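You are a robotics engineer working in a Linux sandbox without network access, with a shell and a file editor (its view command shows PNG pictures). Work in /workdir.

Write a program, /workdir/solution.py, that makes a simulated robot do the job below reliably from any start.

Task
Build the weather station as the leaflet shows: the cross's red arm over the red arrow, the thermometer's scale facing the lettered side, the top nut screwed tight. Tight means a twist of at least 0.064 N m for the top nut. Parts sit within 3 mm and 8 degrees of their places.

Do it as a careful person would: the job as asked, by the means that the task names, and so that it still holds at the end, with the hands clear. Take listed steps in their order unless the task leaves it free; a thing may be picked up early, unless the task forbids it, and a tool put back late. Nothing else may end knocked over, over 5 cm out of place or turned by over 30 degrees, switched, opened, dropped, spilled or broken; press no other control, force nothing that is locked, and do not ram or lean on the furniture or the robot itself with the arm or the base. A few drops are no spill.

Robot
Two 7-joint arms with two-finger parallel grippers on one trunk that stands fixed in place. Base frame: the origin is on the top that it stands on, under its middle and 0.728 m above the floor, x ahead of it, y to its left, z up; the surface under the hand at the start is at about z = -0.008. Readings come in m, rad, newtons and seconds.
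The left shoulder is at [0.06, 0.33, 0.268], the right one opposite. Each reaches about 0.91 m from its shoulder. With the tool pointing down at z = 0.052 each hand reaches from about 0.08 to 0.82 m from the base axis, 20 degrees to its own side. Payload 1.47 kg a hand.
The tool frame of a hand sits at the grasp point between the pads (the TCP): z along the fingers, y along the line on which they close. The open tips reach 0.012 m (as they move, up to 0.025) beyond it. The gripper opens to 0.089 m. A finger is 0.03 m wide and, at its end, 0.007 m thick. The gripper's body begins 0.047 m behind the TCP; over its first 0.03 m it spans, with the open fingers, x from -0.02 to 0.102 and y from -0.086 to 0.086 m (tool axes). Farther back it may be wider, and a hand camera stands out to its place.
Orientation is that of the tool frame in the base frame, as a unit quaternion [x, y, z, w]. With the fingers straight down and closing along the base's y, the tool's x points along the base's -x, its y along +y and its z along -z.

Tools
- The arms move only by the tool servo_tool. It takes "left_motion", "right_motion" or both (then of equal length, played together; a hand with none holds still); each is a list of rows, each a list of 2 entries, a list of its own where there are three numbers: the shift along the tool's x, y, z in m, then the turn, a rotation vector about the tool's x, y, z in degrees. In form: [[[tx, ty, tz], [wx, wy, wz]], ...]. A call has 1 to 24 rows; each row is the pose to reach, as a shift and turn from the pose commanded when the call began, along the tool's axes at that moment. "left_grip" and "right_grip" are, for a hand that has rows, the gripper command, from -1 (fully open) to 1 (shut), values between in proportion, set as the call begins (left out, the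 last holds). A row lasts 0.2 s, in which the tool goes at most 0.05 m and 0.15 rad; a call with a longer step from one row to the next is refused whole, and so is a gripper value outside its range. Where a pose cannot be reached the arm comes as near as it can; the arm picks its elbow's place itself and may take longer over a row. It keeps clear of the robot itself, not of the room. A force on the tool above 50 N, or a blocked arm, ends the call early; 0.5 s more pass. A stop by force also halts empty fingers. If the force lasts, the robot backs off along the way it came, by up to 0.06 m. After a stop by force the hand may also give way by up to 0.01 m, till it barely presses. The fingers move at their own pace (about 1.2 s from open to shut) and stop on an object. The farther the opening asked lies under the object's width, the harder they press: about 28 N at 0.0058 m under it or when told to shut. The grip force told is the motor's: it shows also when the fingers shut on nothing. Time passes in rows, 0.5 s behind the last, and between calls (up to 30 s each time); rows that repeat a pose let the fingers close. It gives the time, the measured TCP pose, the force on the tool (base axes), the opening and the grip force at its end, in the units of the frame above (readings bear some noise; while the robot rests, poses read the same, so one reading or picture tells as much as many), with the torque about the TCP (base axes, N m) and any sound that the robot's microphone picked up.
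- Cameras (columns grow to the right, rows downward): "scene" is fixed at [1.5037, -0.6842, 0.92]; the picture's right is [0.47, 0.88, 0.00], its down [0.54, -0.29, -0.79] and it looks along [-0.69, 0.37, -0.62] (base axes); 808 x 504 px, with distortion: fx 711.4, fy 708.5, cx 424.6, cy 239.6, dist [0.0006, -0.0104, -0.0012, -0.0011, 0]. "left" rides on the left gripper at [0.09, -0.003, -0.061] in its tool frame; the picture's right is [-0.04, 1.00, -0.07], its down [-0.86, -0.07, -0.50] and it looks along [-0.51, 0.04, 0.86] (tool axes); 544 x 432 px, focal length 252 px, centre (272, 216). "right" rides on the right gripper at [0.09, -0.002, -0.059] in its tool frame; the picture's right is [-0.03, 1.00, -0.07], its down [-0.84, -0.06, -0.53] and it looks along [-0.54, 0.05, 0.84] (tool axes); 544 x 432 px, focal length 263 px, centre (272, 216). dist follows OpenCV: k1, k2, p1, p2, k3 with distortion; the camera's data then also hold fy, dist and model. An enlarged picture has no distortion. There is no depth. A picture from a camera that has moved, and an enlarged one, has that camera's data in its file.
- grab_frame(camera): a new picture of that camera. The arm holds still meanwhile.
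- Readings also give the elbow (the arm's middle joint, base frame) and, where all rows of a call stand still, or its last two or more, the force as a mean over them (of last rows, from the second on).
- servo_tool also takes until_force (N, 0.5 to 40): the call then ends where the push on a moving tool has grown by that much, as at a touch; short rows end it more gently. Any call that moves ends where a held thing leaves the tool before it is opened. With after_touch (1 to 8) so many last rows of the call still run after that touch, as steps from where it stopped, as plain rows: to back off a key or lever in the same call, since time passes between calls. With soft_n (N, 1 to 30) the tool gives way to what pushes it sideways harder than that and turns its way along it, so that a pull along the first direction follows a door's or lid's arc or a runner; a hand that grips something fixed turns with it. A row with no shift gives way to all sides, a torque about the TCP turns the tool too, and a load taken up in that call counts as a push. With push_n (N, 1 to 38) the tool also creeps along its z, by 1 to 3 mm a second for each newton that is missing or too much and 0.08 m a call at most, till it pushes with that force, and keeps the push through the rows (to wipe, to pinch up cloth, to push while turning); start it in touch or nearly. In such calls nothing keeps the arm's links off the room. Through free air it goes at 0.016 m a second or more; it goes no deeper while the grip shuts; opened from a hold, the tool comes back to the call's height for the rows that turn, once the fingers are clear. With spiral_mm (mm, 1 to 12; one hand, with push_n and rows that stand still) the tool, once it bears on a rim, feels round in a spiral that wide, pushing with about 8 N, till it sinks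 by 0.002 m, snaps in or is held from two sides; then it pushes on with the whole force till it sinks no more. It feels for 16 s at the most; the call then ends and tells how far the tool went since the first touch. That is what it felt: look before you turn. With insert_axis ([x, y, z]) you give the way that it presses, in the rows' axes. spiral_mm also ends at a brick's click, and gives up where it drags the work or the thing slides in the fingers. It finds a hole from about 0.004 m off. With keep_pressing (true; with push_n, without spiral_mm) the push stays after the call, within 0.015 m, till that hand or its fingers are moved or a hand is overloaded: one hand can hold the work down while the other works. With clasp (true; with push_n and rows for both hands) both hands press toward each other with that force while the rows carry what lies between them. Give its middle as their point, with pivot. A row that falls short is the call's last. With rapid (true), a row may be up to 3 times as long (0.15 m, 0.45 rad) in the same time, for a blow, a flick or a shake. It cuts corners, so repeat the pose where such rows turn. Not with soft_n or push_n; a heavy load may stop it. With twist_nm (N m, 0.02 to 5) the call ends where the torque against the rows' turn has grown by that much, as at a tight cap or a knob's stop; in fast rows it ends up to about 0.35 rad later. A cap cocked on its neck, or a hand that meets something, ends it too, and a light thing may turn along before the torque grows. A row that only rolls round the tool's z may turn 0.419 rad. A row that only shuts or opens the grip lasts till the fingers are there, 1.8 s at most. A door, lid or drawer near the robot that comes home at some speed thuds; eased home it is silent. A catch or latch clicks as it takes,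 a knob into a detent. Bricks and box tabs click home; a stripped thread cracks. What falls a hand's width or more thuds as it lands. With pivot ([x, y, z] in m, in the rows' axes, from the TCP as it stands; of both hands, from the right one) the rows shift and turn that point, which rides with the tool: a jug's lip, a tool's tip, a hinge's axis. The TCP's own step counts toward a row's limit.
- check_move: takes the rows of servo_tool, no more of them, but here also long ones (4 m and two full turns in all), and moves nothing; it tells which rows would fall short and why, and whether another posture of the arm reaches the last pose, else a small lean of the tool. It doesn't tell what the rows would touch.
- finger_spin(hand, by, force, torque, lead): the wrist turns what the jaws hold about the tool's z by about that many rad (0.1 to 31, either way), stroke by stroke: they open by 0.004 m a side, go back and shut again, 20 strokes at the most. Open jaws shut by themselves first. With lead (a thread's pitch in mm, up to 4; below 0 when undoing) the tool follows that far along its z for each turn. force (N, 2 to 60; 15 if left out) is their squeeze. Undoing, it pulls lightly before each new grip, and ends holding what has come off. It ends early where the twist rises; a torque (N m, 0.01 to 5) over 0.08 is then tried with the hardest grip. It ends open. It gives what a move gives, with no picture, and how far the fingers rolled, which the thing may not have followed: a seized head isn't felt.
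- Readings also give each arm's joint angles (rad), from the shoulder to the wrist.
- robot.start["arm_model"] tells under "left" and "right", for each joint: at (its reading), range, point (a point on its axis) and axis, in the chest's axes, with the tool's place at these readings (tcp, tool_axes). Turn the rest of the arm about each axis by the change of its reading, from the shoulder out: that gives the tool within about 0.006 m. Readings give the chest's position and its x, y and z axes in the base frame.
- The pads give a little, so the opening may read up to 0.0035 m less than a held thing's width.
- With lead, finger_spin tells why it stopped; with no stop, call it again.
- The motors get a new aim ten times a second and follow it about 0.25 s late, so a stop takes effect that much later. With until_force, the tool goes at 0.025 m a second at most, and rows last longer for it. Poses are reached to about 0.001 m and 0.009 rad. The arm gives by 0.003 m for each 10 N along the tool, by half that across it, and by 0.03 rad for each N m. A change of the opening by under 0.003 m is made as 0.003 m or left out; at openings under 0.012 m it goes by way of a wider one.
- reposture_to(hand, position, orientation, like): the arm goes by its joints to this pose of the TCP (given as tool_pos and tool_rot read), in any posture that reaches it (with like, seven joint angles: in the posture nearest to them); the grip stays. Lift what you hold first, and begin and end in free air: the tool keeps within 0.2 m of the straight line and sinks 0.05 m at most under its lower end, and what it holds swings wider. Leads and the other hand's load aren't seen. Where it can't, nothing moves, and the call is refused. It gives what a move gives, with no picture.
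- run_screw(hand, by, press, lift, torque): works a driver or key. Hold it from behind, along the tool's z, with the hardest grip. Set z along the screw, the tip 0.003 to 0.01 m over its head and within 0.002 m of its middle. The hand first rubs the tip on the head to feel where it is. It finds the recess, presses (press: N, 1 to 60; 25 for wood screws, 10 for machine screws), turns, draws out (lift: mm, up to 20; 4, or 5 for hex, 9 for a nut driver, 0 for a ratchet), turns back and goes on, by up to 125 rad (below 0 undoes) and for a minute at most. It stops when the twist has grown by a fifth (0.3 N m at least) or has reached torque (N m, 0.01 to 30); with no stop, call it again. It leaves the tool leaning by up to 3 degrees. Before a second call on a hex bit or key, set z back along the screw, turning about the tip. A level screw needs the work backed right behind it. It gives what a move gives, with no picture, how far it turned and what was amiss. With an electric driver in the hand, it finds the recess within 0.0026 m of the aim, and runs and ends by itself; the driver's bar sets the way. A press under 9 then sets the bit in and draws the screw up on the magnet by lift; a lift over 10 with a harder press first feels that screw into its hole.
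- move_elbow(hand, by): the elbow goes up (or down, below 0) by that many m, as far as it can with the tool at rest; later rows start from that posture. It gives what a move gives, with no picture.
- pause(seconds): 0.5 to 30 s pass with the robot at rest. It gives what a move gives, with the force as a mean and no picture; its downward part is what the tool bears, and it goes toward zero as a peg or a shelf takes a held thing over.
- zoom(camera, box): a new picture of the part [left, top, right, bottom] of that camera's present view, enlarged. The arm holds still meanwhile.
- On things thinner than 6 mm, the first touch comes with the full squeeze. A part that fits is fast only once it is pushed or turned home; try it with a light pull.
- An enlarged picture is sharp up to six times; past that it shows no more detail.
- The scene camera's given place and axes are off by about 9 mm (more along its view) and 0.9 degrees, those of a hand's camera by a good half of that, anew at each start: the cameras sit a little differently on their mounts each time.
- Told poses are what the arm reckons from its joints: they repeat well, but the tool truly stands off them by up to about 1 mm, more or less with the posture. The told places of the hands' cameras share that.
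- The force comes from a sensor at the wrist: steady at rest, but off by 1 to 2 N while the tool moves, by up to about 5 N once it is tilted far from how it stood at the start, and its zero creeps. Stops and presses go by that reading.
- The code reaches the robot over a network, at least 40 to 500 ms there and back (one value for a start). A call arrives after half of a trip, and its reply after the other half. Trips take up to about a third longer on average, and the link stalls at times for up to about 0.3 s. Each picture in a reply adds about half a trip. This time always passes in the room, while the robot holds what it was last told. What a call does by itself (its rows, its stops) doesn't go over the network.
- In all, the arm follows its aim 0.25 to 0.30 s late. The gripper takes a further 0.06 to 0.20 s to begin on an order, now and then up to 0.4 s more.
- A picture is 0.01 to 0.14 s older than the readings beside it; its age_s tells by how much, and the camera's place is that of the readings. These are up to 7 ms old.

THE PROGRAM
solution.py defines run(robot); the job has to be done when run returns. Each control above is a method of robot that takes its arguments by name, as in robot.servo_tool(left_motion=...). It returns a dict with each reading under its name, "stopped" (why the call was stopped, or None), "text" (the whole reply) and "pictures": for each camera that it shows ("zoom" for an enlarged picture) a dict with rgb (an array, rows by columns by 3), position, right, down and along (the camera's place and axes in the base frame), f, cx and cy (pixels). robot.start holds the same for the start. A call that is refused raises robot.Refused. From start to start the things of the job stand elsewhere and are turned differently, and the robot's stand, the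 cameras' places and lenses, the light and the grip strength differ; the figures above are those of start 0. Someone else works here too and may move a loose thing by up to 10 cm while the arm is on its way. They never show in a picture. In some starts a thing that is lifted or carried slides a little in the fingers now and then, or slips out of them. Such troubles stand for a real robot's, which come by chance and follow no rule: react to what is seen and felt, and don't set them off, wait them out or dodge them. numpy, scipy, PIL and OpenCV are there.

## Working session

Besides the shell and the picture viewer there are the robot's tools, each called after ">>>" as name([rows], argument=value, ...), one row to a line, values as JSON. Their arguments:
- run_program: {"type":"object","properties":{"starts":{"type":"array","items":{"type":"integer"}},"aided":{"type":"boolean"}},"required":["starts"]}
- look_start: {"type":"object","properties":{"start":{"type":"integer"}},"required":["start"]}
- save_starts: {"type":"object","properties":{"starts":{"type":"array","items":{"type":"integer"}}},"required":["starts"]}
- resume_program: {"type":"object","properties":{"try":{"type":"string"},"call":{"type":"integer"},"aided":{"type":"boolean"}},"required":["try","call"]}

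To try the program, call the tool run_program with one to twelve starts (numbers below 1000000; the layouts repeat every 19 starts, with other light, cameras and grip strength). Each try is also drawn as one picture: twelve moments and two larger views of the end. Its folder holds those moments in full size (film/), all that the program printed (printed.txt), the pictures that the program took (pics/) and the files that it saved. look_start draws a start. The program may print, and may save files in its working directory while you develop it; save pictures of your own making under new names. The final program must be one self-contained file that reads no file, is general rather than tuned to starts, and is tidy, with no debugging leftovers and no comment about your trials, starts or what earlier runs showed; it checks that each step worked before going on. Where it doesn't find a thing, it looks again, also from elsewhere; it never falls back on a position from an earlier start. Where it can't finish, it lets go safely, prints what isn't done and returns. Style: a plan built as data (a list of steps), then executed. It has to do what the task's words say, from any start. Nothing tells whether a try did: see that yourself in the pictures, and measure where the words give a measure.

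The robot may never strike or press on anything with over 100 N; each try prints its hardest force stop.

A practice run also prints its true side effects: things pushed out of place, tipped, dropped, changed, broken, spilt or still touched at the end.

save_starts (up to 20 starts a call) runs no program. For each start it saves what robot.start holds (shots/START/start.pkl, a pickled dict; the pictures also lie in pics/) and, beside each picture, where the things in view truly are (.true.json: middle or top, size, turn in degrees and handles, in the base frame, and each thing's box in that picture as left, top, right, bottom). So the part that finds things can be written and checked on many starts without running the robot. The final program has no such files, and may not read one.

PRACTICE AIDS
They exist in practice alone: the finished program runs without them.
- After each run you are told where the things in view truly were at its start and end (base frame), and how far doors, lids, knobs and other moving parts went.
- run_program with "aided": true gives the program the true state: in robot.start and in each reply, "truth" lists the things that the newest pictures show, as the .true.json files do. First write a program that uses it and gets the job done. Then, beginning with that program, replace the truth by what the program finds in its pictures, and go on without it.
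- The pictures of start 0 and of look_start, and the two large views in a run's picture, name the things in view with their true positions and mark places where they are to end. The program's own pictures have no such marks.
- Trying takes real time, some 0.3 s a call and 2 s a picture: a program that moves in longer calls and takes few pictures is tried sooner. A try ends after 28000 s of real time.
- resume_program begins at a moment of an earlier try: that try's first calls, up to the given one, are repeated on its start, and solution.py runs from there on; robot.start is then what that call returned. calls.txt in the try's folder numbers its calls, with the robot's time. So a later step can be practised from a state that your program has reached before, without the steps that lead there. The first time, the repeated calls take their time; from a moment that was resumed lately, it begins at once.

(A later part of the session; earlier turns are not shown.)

```bash
cd /workdir && ls -la . dev runs && cat dev/exp5.py && cat dev/xlib.py
```

```text
.:
total 36
drwxr-xr-x  7 agent agent 4096 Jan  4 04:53 .
drwxr-xr-x 22 root  root  4096 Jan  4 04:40 ..
drwxr-xr-x  3 agent agent 4096 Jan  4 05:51 dev
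drwxr-xr-x  2 agent agent 4096 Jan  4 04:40 pics
drwxr-xr-x  8 agent agent 4096 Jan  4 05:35 runs
drwxr-xr-x 29 agent agent 4096 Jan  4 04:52 shots
-rw-r--r--  1 agent agent 1783 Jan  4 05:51 solution.py
drwxr-xr-x  3 agent agent 4096 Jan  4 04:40 start0

dev:
total 20832
drwxr-xr-x 3 agent agent    4096 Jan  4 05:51 .
drwxr-xr-x 7 agent agent    4096 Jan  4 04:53 ..
drwxr-xr-x 2 agent agent    4096 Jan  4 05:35 __pycache__
-rw-r--r-- 1 agent agent   23554 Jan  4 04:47 all.txt
-rw-r--r-- 1 agent agent    2391 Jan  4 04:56 cal.py
-rw-r--r-- 1 agent agent    2802 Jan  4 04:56 cal1.py
-rw-r--r-- 1 agent agent     304 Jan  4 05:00 cal16l.npy
-rw-r--r-- 1 agent agent     304 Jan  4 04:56 cal16r.npy
-rw-r--r-- 1 agent agent     176 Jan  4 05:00 cal16s.npy
-rw-r--r-- 1 agent agent    3974 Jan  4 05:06 exp3.py
-rw-r--r-- 1 agent agent    2587 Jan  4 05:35 exp4.py
-rw-r--r-- 1 agent agent    1783 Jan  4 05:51 exp5.py
-rw-r--r-- 1 agent agent 2650023 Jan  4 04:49 leaf.png
-rw-r--r-- 1 agent agent 3659384 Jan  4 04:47 m0.png
-rw-r--r-- 1 agent agent 3961035 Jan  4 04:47 m12.png
-rw-r--r-- 1 agent agent  672098 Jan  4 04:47 m18.png
-rw-r--r-- 1 agent agent 3709972 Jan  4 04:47 m6.png
-rw-r--r-- 1 agent agent    1675 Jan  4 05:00 meas.py
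-rw-r--r-- 1 agent agent     872 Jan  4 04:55 mont.py
-rw-r--r-- 1 agent agent 3185371 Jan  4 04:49 parts.png
-rw-r--r-- 1 agent agent 1026049 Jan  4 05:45 v.png
-rw-r--r-- 1 agent agent 2367967 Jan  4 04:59 v2.png
-rw-r--r-- 1 agent agent    2946 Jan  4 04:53 xlib.py

runs:
total 32
drwxr-xr-x 8 agent agent 4096 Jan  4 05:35 .
drwxr-xr-x 7 agent agent 4096 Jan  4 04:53 ..
drwxr-xr-x 4 agent agent 4096 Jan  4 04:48 002_start15
drwxr-xr-x 4 agent agent 4096 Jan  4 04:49 003_start15
drwxr-xr-x 4 agent agent 4096 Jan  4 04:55 005_start16
drwxr-xr-x 4 agent agent 4096 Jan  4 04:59 006_start16
drwxr-xr-x 4 agent agent 4096 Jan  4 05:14 007_start16
drwxr-xr-x 4 agent agent 4096 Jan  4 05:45 008_start16
import sys,io,contextlib; sys.path.insert(0,'/workdir/dev')
from exp4 import *
def run(robot):
  with open('out.txt','w') as f, contextlib.redirect_stdout(f):
    x=X(robot); h='left'
    x.call('pause',seconds=.5)
    H=np.array([.5086,-.0065])
    x.go(h,[*H,.25],ori(180)); x.call('pause',seconds=2)
    p0,Ra=x.pose(h); c=np.zeros(3)
    for d in ([0,0,-.02],[0,0,-.005],[.0003,0,0],[.0003,0,0],[.0005,0,0],[-.0005,0,0],[-.0005,0,0],[0,.0005,0],[0,.0005,0],[0,-.001,0],[0,0,-.005],[0,0,.03],[0,.05,0],[0,-.05,0]):
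        c+=d; x.call('servo_tool',left_motion=[[list(map(float,Ra.T@np.array(d)*k)),[0,0,0]] for k in(.5,1)]); e=[np.round((x.pose(h)[0]-p0-c)*1e3,1).tolist()]
        for k in range(3): x.call('pause',seconds=.5 if k<2 else 2); e.append(np.round((x.pose(h)[0]-p0-c)*1e3,1).tolist())
        print(np.array(d)*1e3,e,np.round(np.degrees(Rot.from_matrix(x.pose(h)[1]@Ra.T).as_rotvec()),1))
    print(x.q(h),x.last['left_elbow']); r=x.call('move_elbow',hand=h,by=0.1); print(x.q(h),x.last['left_elbow'],extra(r),r['time'])
    x.go(h,[.55,.1,.25]); print(x.last['left_elbow']); x.go(h,[*H,.25],grip=G(.04)); print(x.last['left_elbow'])
    r=robot.check_move(left_motion=[[[0,0,0.05],[0,0,0]],[[0.4,0,0.05],[0,0,0]]]); print(r)
    r=robot.check_move(left_motion=[[[0,0,0.05],[0,0,0]]]); print(r)
    fine(x,h,np.array([*H,.1822]),ori(180)); x.grip(h,1); x.call('pause',seconds=1); print(x.last['left_ft_torque'],x.last['left_gripper_force'])
    for k in range(9):
        x.call('servo_tool',left_motion=[[[0,0,0],[0,0,-2.0]]]*3); print('undo',2*k+2,x.last['left_ft_torque'],end='; ')
    tr(x,'nut','cross','mast')
    for tq in(.1,.13,.18,.25,.35,.5):
        r=x.call('finger_spin',hand=h,by=8,torque=tq,lead=1.25); print(tq,extra(r)); tr(x,'nut','cross','mast')
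import numpy as np, pickle
from scipy.spatial.transform import Rotation as Rot
R0=np.diag([-1.,1,-1])
def ori(yaw,tilt=0):
    return Rot.from_euler('z',yaw,degrees=True).as_matrix()@Rot.from_euler('y',-tilt,degrees=True).as_matrix()@R0
class X:
    def __init__(s,robot):
        s.r=robot; s.last=robot.start; s.log=[]; s.n=0
    def pose(s,h):
        return np.array(s.last[h+'_tool_pos']),Rot.from_quat(s.last[h+'_tool_rot']).as_matrix()
    def q(s,h): return np.array(s.last[h+'_joint angles'])
    def call(s,name,**kw):
        r=getattr(s.r,name)(**kw)
        if 'left_tool_pos' in r or 'right_tool_pos' in r: s.last={**s.last,**r}
        s.res=r
        return r
    def go(s,h,p,R=None,grip=None,turn=None,step=0.045,**kw):
        p0,Ra=s.pose(h); p=np.array(p,float)
        if R is None: R=Ra
        w=Rot.from_matrix(Ra.T@R).as_rotvec()
        n=int(max(1,np.ceil(np.linalg.norm(p-p0)/step),np.ceil(np.linalg.norm(w)/0.14)))
        d=Ra.T@(p-p0)
        rows=[[list(map(float,d*(i+1)/n)),list(map(float,np.degrees(w)*(i+1)/n))] for i in range(n)]
        a={h+'_motion':rows}
        if grip is not None: a[h+'_grip']=grip
        r=s.call('servo_tool',**a,**kw)
        p1,R1=s.pose(h)
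        print('go',h,np.round(p,4),'err mm',np.round((p1-p)*1e3,1),'deg',np.round(np.degrees(Rot.from_matrix(R1@R.T).as_rotvec()),2),'q',s.q(h),r['stopped'],'t',r.get('time'),'F',r.get(h+'_ft_force'),list(r['pictures']))
        return r
    def grip(s,h,g):
        r=s.call('servo_tool',**{h+'_motion':[[[0,0,0],[0,0,0]]],h+'_grip':g})
        print('grip',g,r[h+'_grip_width'],r[h+'_gripper_force'])
    def snap(s,cam,tag,at=None,size=None):
        if at is None:
            r=s.call('grab_frame',camera=cam); pic=r['pictures'][cam]
        else:
            c=s.cam(cam); v=np.array(at)-c['position']; z=v@c['along']
            u,w=c['cx']+c['f']*(v@c['right'])/z,c['cy']+c['f']*(v@c['down'])/z
            H,W=c['rgb'].shape[:2]
            hw=min(max(size*c['f']/z/2,W/12),W/2); hh=hw*H/W
            u=np.clip(u,hw,W-hw); w=np.clip(w,hh,H-hh)
            r=s.call('zoom',camera=cam,box=[int(u-hw),int(w-hh),int(u+hw),int(w+hh)]); pic=r['pictures']['zoom']
        s.log.append(dict(tag=tag,cam=cam,pic=pic,state={k:v for k,v in s.last.items() if k not in('pictures','text')}))
        return pic
    def cam(s,cam):
        c=dict(s.r.start['pictures'][cam])
        if cam=='scene': return c
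        p0=np.array(s.r.start[cam+'_tool_pos']);Ra=Rot.from_quat(s.r.start[cam+'_tool_rot']).as_matrix()
        p,R=s.pose(cam); M=R@Ra.T
        c['position']=p+M@(c['position']-p0)
        for k in('right','down','along'): c[k]=M@c[k]
        return c
    def save(s,name='log.pkl'): pickle.dump(s.log,open(name,'wb'))
    def look(s,h,target,yaw,tilt,dist):
        "pose that puts target on the optical axis"
        R=ori(yaw,tilt)
        return np.array(target)-R@(np.array([0.09,0,-0.06])+dist*np.array([-0.53,0.04,0.85])),R
```

>>> resume_program(try="008_start16", call=295, aided=true)

```text
start 16: the program ran to its end; ended at 826 s after 92 calls; force stops 0; side effects: none; picture: runs/009_start16/film.png
truly, at the start (base frame, m): mast middle [0.422, -0.208, 0.079], turned -89.0 degrees; direction cross middle [0.449, -0.351, 0.008], turned 47.0 degrees; spacer middle [0.507, -0.192, 0.008], turned -74.0 degrees; wind vane middle [0.662, -0.316, 0.013], turned 71.0 degrees; spacer middle [0.46, 0.221, 0.008], turned 68.0 degrees; wind cup rotor middle [0.609, 0.334, 0.013], turned 109.0 degrees; rain tube middle [0.365, 0.353, 0.037], turned -106.0 degrees; rain funnel middle [0.289, 0.248, 0.006], turned -102.0 degrees; thermometer middle [0.415, 0.187, 0.049], turned -89.0 degrees; top nut middle [0.601, 0.137, 0.008], turned -31.0 degrees; leaflet middle [0.211, -0.072, 0.123], turned 93.0 degrees; weather station base middle [0.508, -0.006, 0.014], turned 91.0 degrees; grey work board middle [0.528, -0.006, 0.005], turned 91.0 degrees; orange t-shirt middle [0.286, 0.582, 0.001], its own corners (two of the hem, then the upper outer ends) [[0.256, 0.691, 0.004], [0.332, 0.691, -0.002], [0.352, 0.613, 0.0], [0.222, 0.61, 0.001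]], the middle of its top edge [0.279, 0.693, 0.0], 28% lying open
truly, at the end (base frame, m): mast middle [0.509, -0.006, 0.085], turned -94.0 degrees; direction cross middle [0.509, -0.006, 0.078], turned 83.0 degrees; spacer middle [0.509, -0.006, 0.093], turned -77.0 degrees; wind vane middle [0.509, -0.006, 0.114], turned -8.0 degrees; spacer middle [0.508, -0.006, 0.125], turned 59.0 degrees; wind cup rotor middle [0.517, 0.005, 0.147], turned 54.0 degrees; rain tube middle [0.509, -0.111, 0.047], turned -107.0 degrees; rain funnel middle [0.509, -0.111, 0.09], turned -103.0 degrees; thermometer middle [0.509, 0.099, 0.055], turned 90.0 degrees; weather station base middle [0.509, -0.006, 0.014], turned 90.0 degrees; grey work board middle [0.528, -0.006, 0.005], turned 91.0 degrees; leaflet middle [0.211, -0.072, 0.123], turned 93.0 degrees
```

```bash
cd /workdir && cat runs/009_start16/out.txt | cut -c1-700; cat runs/009_start16/printed.txt | head -20; cat dev/exp3.py dev/exp4.py
```

```text
go left [ 0.5086 -0.0065  0.25  ] err mm [-0.2 -0.6 -0.8] deg [0.   0.11 0.23] q [ 0.323  0.318  0.379  1.599 -0.12   1.251  0.728] None t 601.7 F [0.4, 0.2, 0.1] []
[  0.   0. -20.] [[0.1, 1.0, 0.3], [0.0, 1.1, 0.5], [0.0, 1.1, 0.4], [0.0, 1.1, 0.4]] [0. 0. 0.]
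[ 0.  0. -5.] [[0.1, 0.8, 0.2], [0.2, 0.7, 0.5], [0.2, 0.7, 0.5], [0.2, 0.7, 0.5]] [0. 0. 0.]
[0.3 0.  0. ] [[-0.1, 0.8, 0.5], [-0.1, 0.7, 0.5], [-0.1, 0.7, 0.5], [-0.1, 0.7, 0.5]] [0. 0. 0.]
[0.3 0.  0. ] [[-0.4, 0.8, 0.5], [-0.4, 0.7, 0.5], [-0.4, 0.7, 0.5], [-0.4, 0.7, 0.5]] [0. 0. 0.]
[0.5 0.  0. ] [[0.4, 0.4, 0.4], [0.4, 0.4, 0.4], [0.4, 0.4, 0.4], [0.4, 0.4, 0.4]] [0. 0. 0.]
[-0.5  0.   0. ] [[0.9, 0.4, 0.4], [0.9, 0.4, 0.4], [0.9, 0.4, 0.4], [0.9, 0.4, 0.4]] [0. 0. 0.]
[-0.5  0.   0. ] [[0.1, 0.9, 0.1], [0.1, 0.9, 0.1], [0.1, 0.9, 0.1], [0.1, 0.9, 0.1]] [0. 0. 0.]
[0.  0.5 0. ] [[0.1, 0.4, 0.1], [0.1, 0.4, 0.1], [0.1, 0.4, 0.1], [0.1, 0.4, 0.1]] [0. 0. 0.]
[0.  0.5 0. ] [[-0.3, 0.7, 0.2], [-0.3, 0.7, 0.3], [-0.3, 0.6, 0.3], [-0.3, 0.7, 0.3]] [0. 0. 0.]
[ 0. -1.  0.] [[0.4, 0.8, 0.2], [0.3, 0.8, 0.2], [0.3, 0.8, 0.2], [0.3, 0.8, 0.2]] [0. 0. 0.]
[ 0.  0. -5.] [[-0.0, 1.2, 0.6], [-0.0, 1.1, 0.9], [-0.0, 1.1, 0.9], [-0.0, 1.1, 0.9]] [0. 0. 0.]
[ 0.  0. 30.] [[0.2, 0.7, 0.1], [0.4, 0.8, 0.0], [0.4, 0.8, 0.0], [0.4, 0.8, 0.0]] [0. 0. 0.]
[ 0. 50.  0.] [[-0.1, 0.5, 0.3], [0.2, 0.8, 0.2], [0.2, 0.8, 0.3], [0.2, 0.8, 0.2]] [0. 0. 0.]
[  0. -50.   0.] [[0.4, 0.6, 0.4], [0.2, 0.7, 0.2], [0.2, 0.7, 0.2], [0.2, 0.7, 0.2]] [0. 0. 0.]
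[ 0.286  0.319  0.422  1.599 -0.134  1.253  0.733] [0.1859, 0.2699, 0.5309]
[ 0.286  0.319  0.422  1.599 -0.134  1.253  0.733] [0.1859, 0.2699, 0.5309] ['left hand out of reach, approached as far as the arm can: row 1'] 696.3
go left [0.55 0.1  0.25] err mm [-0.3 -1.   0.4] deg [-0.11 -0.   -0.11] q [ 0.127  0.241  0.351  1.691 -0.084  1.225  0.499] None t 697.7 F [0.5, -0.1, 0.0] []
[0.174, 0.2969, 0.5411]
go left [ 0.5086 -0.0065  0.25  ] err mm [-0.1  1.  -0.4] deg [0.11 0.   0.11] q [ 0.293  0.318  0.412  1.6   -0.131  1.253  0.731] None t 699.1 F [0.5, -0.1, 0.0] []
[0.185, 0.2699, 0.5311]
{'stopped': None, 'text': 'left hand would fall short: row 2 (row 2: the arm is stretched; short by 0.235 m and 0.0 rad; no clear posture reaches the last pose from here)', 'left hand would fall short': 'row 2 (row 2: the arm is stretched; short by 0.235 m and 0.0 rad; no clear posture reaches the last pose from here)', 'truth': [{'name': 'mast', 'centre': [0.509, -0.007, 0.085], 'size': [0.024, 0.024, 0.15], 'yaw': -89.0, 'tilt': 0, 'foot_top_z': [0.01, 0.16]}, {'name': 'direction cross', 'centre': [0.509, -0.007, 0.078], 'size': [0.122, 0.122, 0.016], 'yaw': 91.0, 'tilt': 0, 'foot_top_z': [0.07, 0.086]}, {'name': 'spacer', 'centre': [0.509, -0.006, 0.093], 'size': [0.018, 0.018, 0.016], 'y
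{'stopped': None, 'text': 'every row is in reach', 'every row is in reach': '', 'truth': [{'name': 'mast', 'centre': [0.509, -0.007, 0.085], 'size': [0.024, 0.024, 0.15], 'yaw': -89.0, 'tilt': 0, 'foot_top_z': [0.01, 0.16]}, {'name': 'direction cross', 'centre': [0.509, -0.007, 0.078], 'size': [0.122, 0.122, 0.016], 'yaw': 91.0, 'tilt': 0, 'foot_top_z': [0.07, 0.086]}, {'name': 'spacer', 'centre': [0.509, -0.006, 0.093], 'size': [0.018, 0.018, 0.016], 'yaw': -68.0, 'tilt': 0, 'foot_top_z': [0.085, 0.101]}, {'name': 'wind vane', 'centre': [0.509, -0.007, 0.114], 'size': [0.133, 0.024, 0.026], 'yaw': 0.0, 'tilt': 0, 'foot_top_z': [0.101, 0.127]}, {'name': 'spacer', 'centre': [0.508, -0.007, 0.
go left [ 0.5086 -0.0065  0.1822] err mm [0.9 0.  0.1] deg [0.   0.11 0.11] q [ 0.3    0.368  0.396  1.726 -0.157  1.079  0.749] None t 700.8 F [0.3, 0.0, 0.1] []
go left [ 0.5086 -0.0065  0.1822] err mm [ 0.1 -0.5 -0.1] deg [ 0.23 -0.34 -0.34] q [ 0.302  0.365  0.396  1.733 -0.164  1.073  0.747] None t 703.6 F [0.5, -0.2, 0.0] []
  fine err [ 0.  -0.4 -0.1] [ 0.23 -0.34 -0.34]
grip 1 0.0258 28.2
[0.03, 0.06, 0.01] 28.1
undo 2 [0.02, 0.09, 0.0]; undo 4 [0.0, 0.07, 0.0]; undo 6 [0.01, 0.06, -0.11]; undo 8 [0.02, 0.1, -0.11]; undo 10 [0.01, 0.07, -0.11]; undo 12 [0.07, 0.09, -0.11]; undo 14 [0.02, 0.07, -0.1]; undo 16 [0.02, 0.05, -0.09]; undo 18 [0.03, 0.11, -0.07]; TRUTH [('mast', [0.508, -0.007, 0.085], -84.0, 0), (' cross', [0.509, -0.007, 0.078], 95.0, 0), ('op nut', [0.508, -0.007, 0.159], -14.0, 0)]
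0.1 ['fingers rolled: 0.279', 'strokes: 2', 'stopped: the twist at the wrist rose to the torque asked for']
TRUTH [('mast', [0.509, -0.007, 0.085], -90.0, 0), (' cross', [0.509, -0.007, 0.078], 90.0, 0), ('op nut', [0.509, -0.007, 0.159], -32.0, 0)]
0.13 ['fingers rolled: 0.017', 'strokes: 2', 'stopped: the twist at the wrist rose to the torque asked for']
TRUTH [('mast', [0.508, -0.007, 0.085], -92.0, 0), (' cross', [0.509, -0.007, 0.078], 87.0, 0), ('op nut', [0.508, -0.007, 0.159], -35.0, 0)]
0.18 ['fingers rolled: 0.017', 'strokes: 2', 'stopped: the twist at the wrist rose to the torque asked for']
TRUTH [('mast', [0.508, -0.007, 0.085], -93.0, 0), (' cross', [0.509, -0.007, 0.078], 87.0, 0), ('op nut', [0.508, -0.007, 0.159], -35.0, 0)]
0.25 ['fingers rolled: 0.017', 'strokes: 2', 'stopped: the twist at the wrist rose to the torque asked for']
TRUTH [('mast', [0.509, -0.007, 0.085], -92.0, 0), (' cross', [0.509, -0.007, 0.078], 88.0, 0), ('op nut', [0.509, -0.007, 0.159], -34.0, 0)]
0.35 ['fingers rolled: 0.838', 'strokes: 2', 'stopped: the twist at the wrist rose to the torque asked for']
TRUTH [('mast', [0.509, -0.007, 0.085], -93.0, 0), (' cross', [0.509, -0.007, 0.078], 86.0, 0), ('op nut', [0.508, -0.007, 0.159], -35.0, 0)]
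0.5 ['fingers rolled: 4.869', 'strokes: 4', 'stopped: it turns too hard, or the strokes slip, at about 0.47 N m']
TRUTH [('mast', [0.509, -0.006, 0.085], -94.0, 0), (' cross', [0.509, -0.006, 0.078], 83.0, 0), ('op nut', [0.509, -0.006, 0.159], -37.0, 0)]
import sys,io,contextlib; sys.path.insert(0,'/workdir/dev')
from xlib import *
def G(w): return float(np.clip(1-w/0.0444,-1,1))
def tip(w): return 0.012+np.sqrt(.055**2-(w/2-.009)**2)-.042
def fine(x,h,p,R):
    x.go(h,p,R); x.call('pause',seconds=1.0)
    x.go(h,p,R); x.call('pause',seconds=0.7)
    p1,R1=x.pose(h); print('  fine err',np.round((p1-p)*1e3,2),np.round(np.degrees(Rot.from_matrix(R1@R.T).as_rotvec()),2))
def down(x,h,dz,**kw):
    p,R=x.pose(h); n=max(1,int(np.ceil(dz/0.005))); d=R.T@np.array([0,0,-dz])
    r=x.call('servo_tool',**{h+'_motion':[[list(map(float,d*(i+1)/n)),[0,0,0]] for i in range(n)]},**kw)
    print('DOWN',dz,kw,np.round((x.pose(h)[0]-p)*1e3,2),r['stopped'],r[h+'_ft_force'],r[h+'_ft_torque'],r['time'],extra(r))
    return r
def extra(r): return [l for l in r['text'].split('\n') if not l.startswith(('left_','right_','chest','time','left j','right j'))]
def up(x,h,z):
    p,R=x.pose(h); x.go(h,[p[0],p[1],z])
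def tool_pt(x,h,v):
    p,R=x.pose(h); return p+R@np.array(v)
def pick(x,h,name,p,R,w):
    up(x,h,0.24); x.go(h,[p[0],p[1],0.24],R,grip=G(w+0.018))
    x.go(h,np.array(p)+[0,0,0.05],R); x.snap(h,name+'_pre',tool_pt(x,h,[0,0,.06]),0.12)
    fine(x,h,np.array(p),R); x.snap(h,name+'_at',tool_pt(x,h,[0,0,.02]),0.08)
    x.grip(h,G(w-0.006)); x.call('pause',seconds=.5); print(x.last[h+'_ft_force'],x.last[h+'_ft_torque'])
    up(x,h,p[2]+0.03);x.call('pause',seconds=.7);print('weight',x.last[h+'_ft_force']);x.snap(h,name+'_held',tool_pt(x,h,[0,0,.02]),0.08)
    up(x,h,0.25)
def put(x,h,name,p,R,dz,w,zup=0.25):
    x.go(h,[p[0],p[1],0.25],R); fine(x,h,np.array(p)+[0,0,dz+0.015],R)
    x.snap(h,name+'_hover',tool_pt(x,h,[0,0,.035]),0.08);x.snap(h,name+'_hoverfull')
    r=down(x,h,dz+0.015+0.002,until_force=4)
    if x.pose(h)[0][2]>p[2]+0.004:
        r=x.call('servo_tool',**{h+'_motion':[[[0,0,0],[0,0,0]]]*3},push_n=8,spiral_mm=4)
        print('SPIRAL',np.round((x.pose(h)[0]-p)*1e3,2),r['stopped'],r['time'],extra(r))
    x.snap(h,name+'_in')
    if name=='nut':
        r=x.call('finger_spin',hand=h,by=25,torque=0.1,lead=1.25)
        print('SPIN',np.round((x.pose(h)[0]-p)*1e3,2),r['stopped'],r['time'],extra(r))
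    else: x.grip(h,G(w+0.012))
    print(extra(x.res));up(x,h,x.pose(h)[0][2]+0.02); x.snap(h,name+'_done');up(x,h,zup)
    print([(t['name'],t['centre'],t.get('yaw'),t.get('tilt')) for t in x.res['truth'] if name in t['name'] or 'base' in t['name']])
def run(robot):
  with open('out.txt','w') as f, contextlib.redirect_stdout(f):
    x=X(robot)
    try:
        x.go('left',[0.45,0.42,0.33],ori(90))
        x.go('right',[0.48,-0.15,0.30],ori(-90))
        H=np.array([.5086,-.0063])
        pick(x,'right','mast',[.422,-.208,.134],ori(-180),.008)
        put(x,'right','mast',[*H,.134+.002],ori(-180.3),0.022,.008)
        pick(x,'right','cross',[.449,-.351,.009+.025],ori(-223),.026)
        z0=0.004+0.058
        put(x,'right','cross',[*H,z0+.009+.025+.012],ori(-179.3),0.08,.026)
        pick(x,'right','spacer',[.507,-.192,.007+.025],ori(-180),.018)
        put(x,'right','spacer',[*H,z0+.016+.007+.025],ori(-180),0.076,.018)
        pick(x,'right','vane',[.662,-.316,.006+.025],ori(-109),.024)
        put(x,'right','vane',[*H,z0+.032+.006+.025],ori(-180),0.06,.024)
        x.go('right',[0.45,-0.42,0.33]); x.go('left',[0.5,0.25,0.25],ori(180))
        pick(x,'left','spacer2',[.46,.221,.007+.025],ori(90),.018)
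        put(x,'left','spacer2',[*H,z0+.048+.007+.025],ori(180),0.044,.018)
        e=np.array([np.cos(np.radians(109)),np.sin(np.radians(109))]); hub=np.array([.609,.334])-.013*e
        e2=np.array([np.cos(np.radians(229)),np.sin(np.radians(229))])
        pick(x,'left','rotor',[*(hub+.011*e2),.006+.025],ori(229),.024)
        put(x,'left','rotor',[*(H+[-.011,0]),z0+.064+.006+.025],ori(180),0.028,.024)
        pick(x,'left','nut',[.601,.137,.005+.025],ori(180),.026)
        put(x,'left','nut',[*H,.154+.005+.025-.001],ori(180),0.002,.026)
    finally:
        x.save()
import sys,io,contextlib; sys.path.insert(0,'/workdir/dev')
from exp3 import *
def tr(x,*names):
    x.snap('scene','s')
    print('TRUTH',[(t['name'][-6:],t['centre'],t.get('yaw'),t.get('tilt')) for t in x.res['truth'] if any(n in t['name'] for n in names)])
def push(x,h,n):
    p=x.pose(h)[0]
    r=x.call('servo_tool',**{h+'_motion':[[[0,0,0],[0,0,0]]]*8},push_n=n)
    print('PUSH',n,np.round((x.pose(h)[0]-p)*1e3,2),r['stopped'],r[h+'_ft_force'],extra(r))
def run(robot):
  with open('out.txt','w') as f, contextlib.redirect_stdout(f):
    x=X(robot)
    st=pickle.load(open('/workdir/shots/16/start.pkl','rb'))
    class Rb: start=st
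    x.cam=lambda c,x0=x: X.cam(type('o',(),dict(r=Rb,pose=staticmethod(x0.pose)))(),c)
    try:
        x.call('pause',seconds=.5)
        x.go('right',[0.45,-0.42,0.33]); x.go('left',[0.5,0.25,0.25],ori(180))
        H=np.array([.5086,-.0065]);z0=.070
        pick(x,'left','spacer2',[.46,.221,.007+.025],ori(180),.018)
        put(x,'left','spacer2',[*H,z0+.048+.007+.025],ori(180),0.044,.018)
        e=np.array([np.cos(np.radians(109)),np.sin(np.radians(109))]); hub=np.array([.609,.334])-.013*e
        e2=np.array([np.cos(np.radians(229)),np.sin(np.radians(229))])
        pick(x,'left','rotor',[*(hub+.011*e2),.006+.025],ori(229),.024)
        put(x,'left','rotor',[*(H+[-.011,0]),z0+.064+.006+.025],ori(180),0.028,.024)
        pick(x,'left','nut',[.601,.137,.005+.025],ori(180),.026)
        x.go('left',[*H,.25],ori(180)); fine(x,'left',np.array([*H,.21]),ori(180)); x.snap('left','nut_hover',tool_pt(x,'left',[0,0,.035]),0.08)
        down(x,'left',0.025,until_force=3); print('z',x.pose('left')[0]); tr(x,'nut','rotor')
        for k in range(3):
            r=x.call('finger_spin',hand='left',by=25,torque=0.1,lead=1.25)
            print(r['text']); tr(x,'nut','rotor','cross','mast','vane')
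            if r['stopped']: break
        up(x,'left',.21);x.snap('left','nut_done',[*H,.15],.1)
        pick(x,'left','tube',[.365,.353,.075-.025+.024],ori(180),.040)
        T=H+.105*np.array([-np.cos(np.radians(91)),-np.sin(np.radians(91))])
        put(x,'left','tube',[*T,.010+.075-.025+.024],ori(180),0.022,.040)
        pick(x,'left','funnel',[.289,.248,-.009+.019+.022],ori(180),.055)
        put(x,'left','funnel',[*T,.077+.019+.022],ori(180),0.012,.055)
        pick(x,'left','thermometer',[.415,.187,.094-.022+.025],ori(271),.008)
        T=H+.105*np.array([np.cos(np.radians(91)),np.sin(np.radians(91))])
        put(x,'left','thermometer',[*T,.100-.022+.025],ori(91),0.022,.008)
        tr(x,'')
    finally:
        x.save()
```

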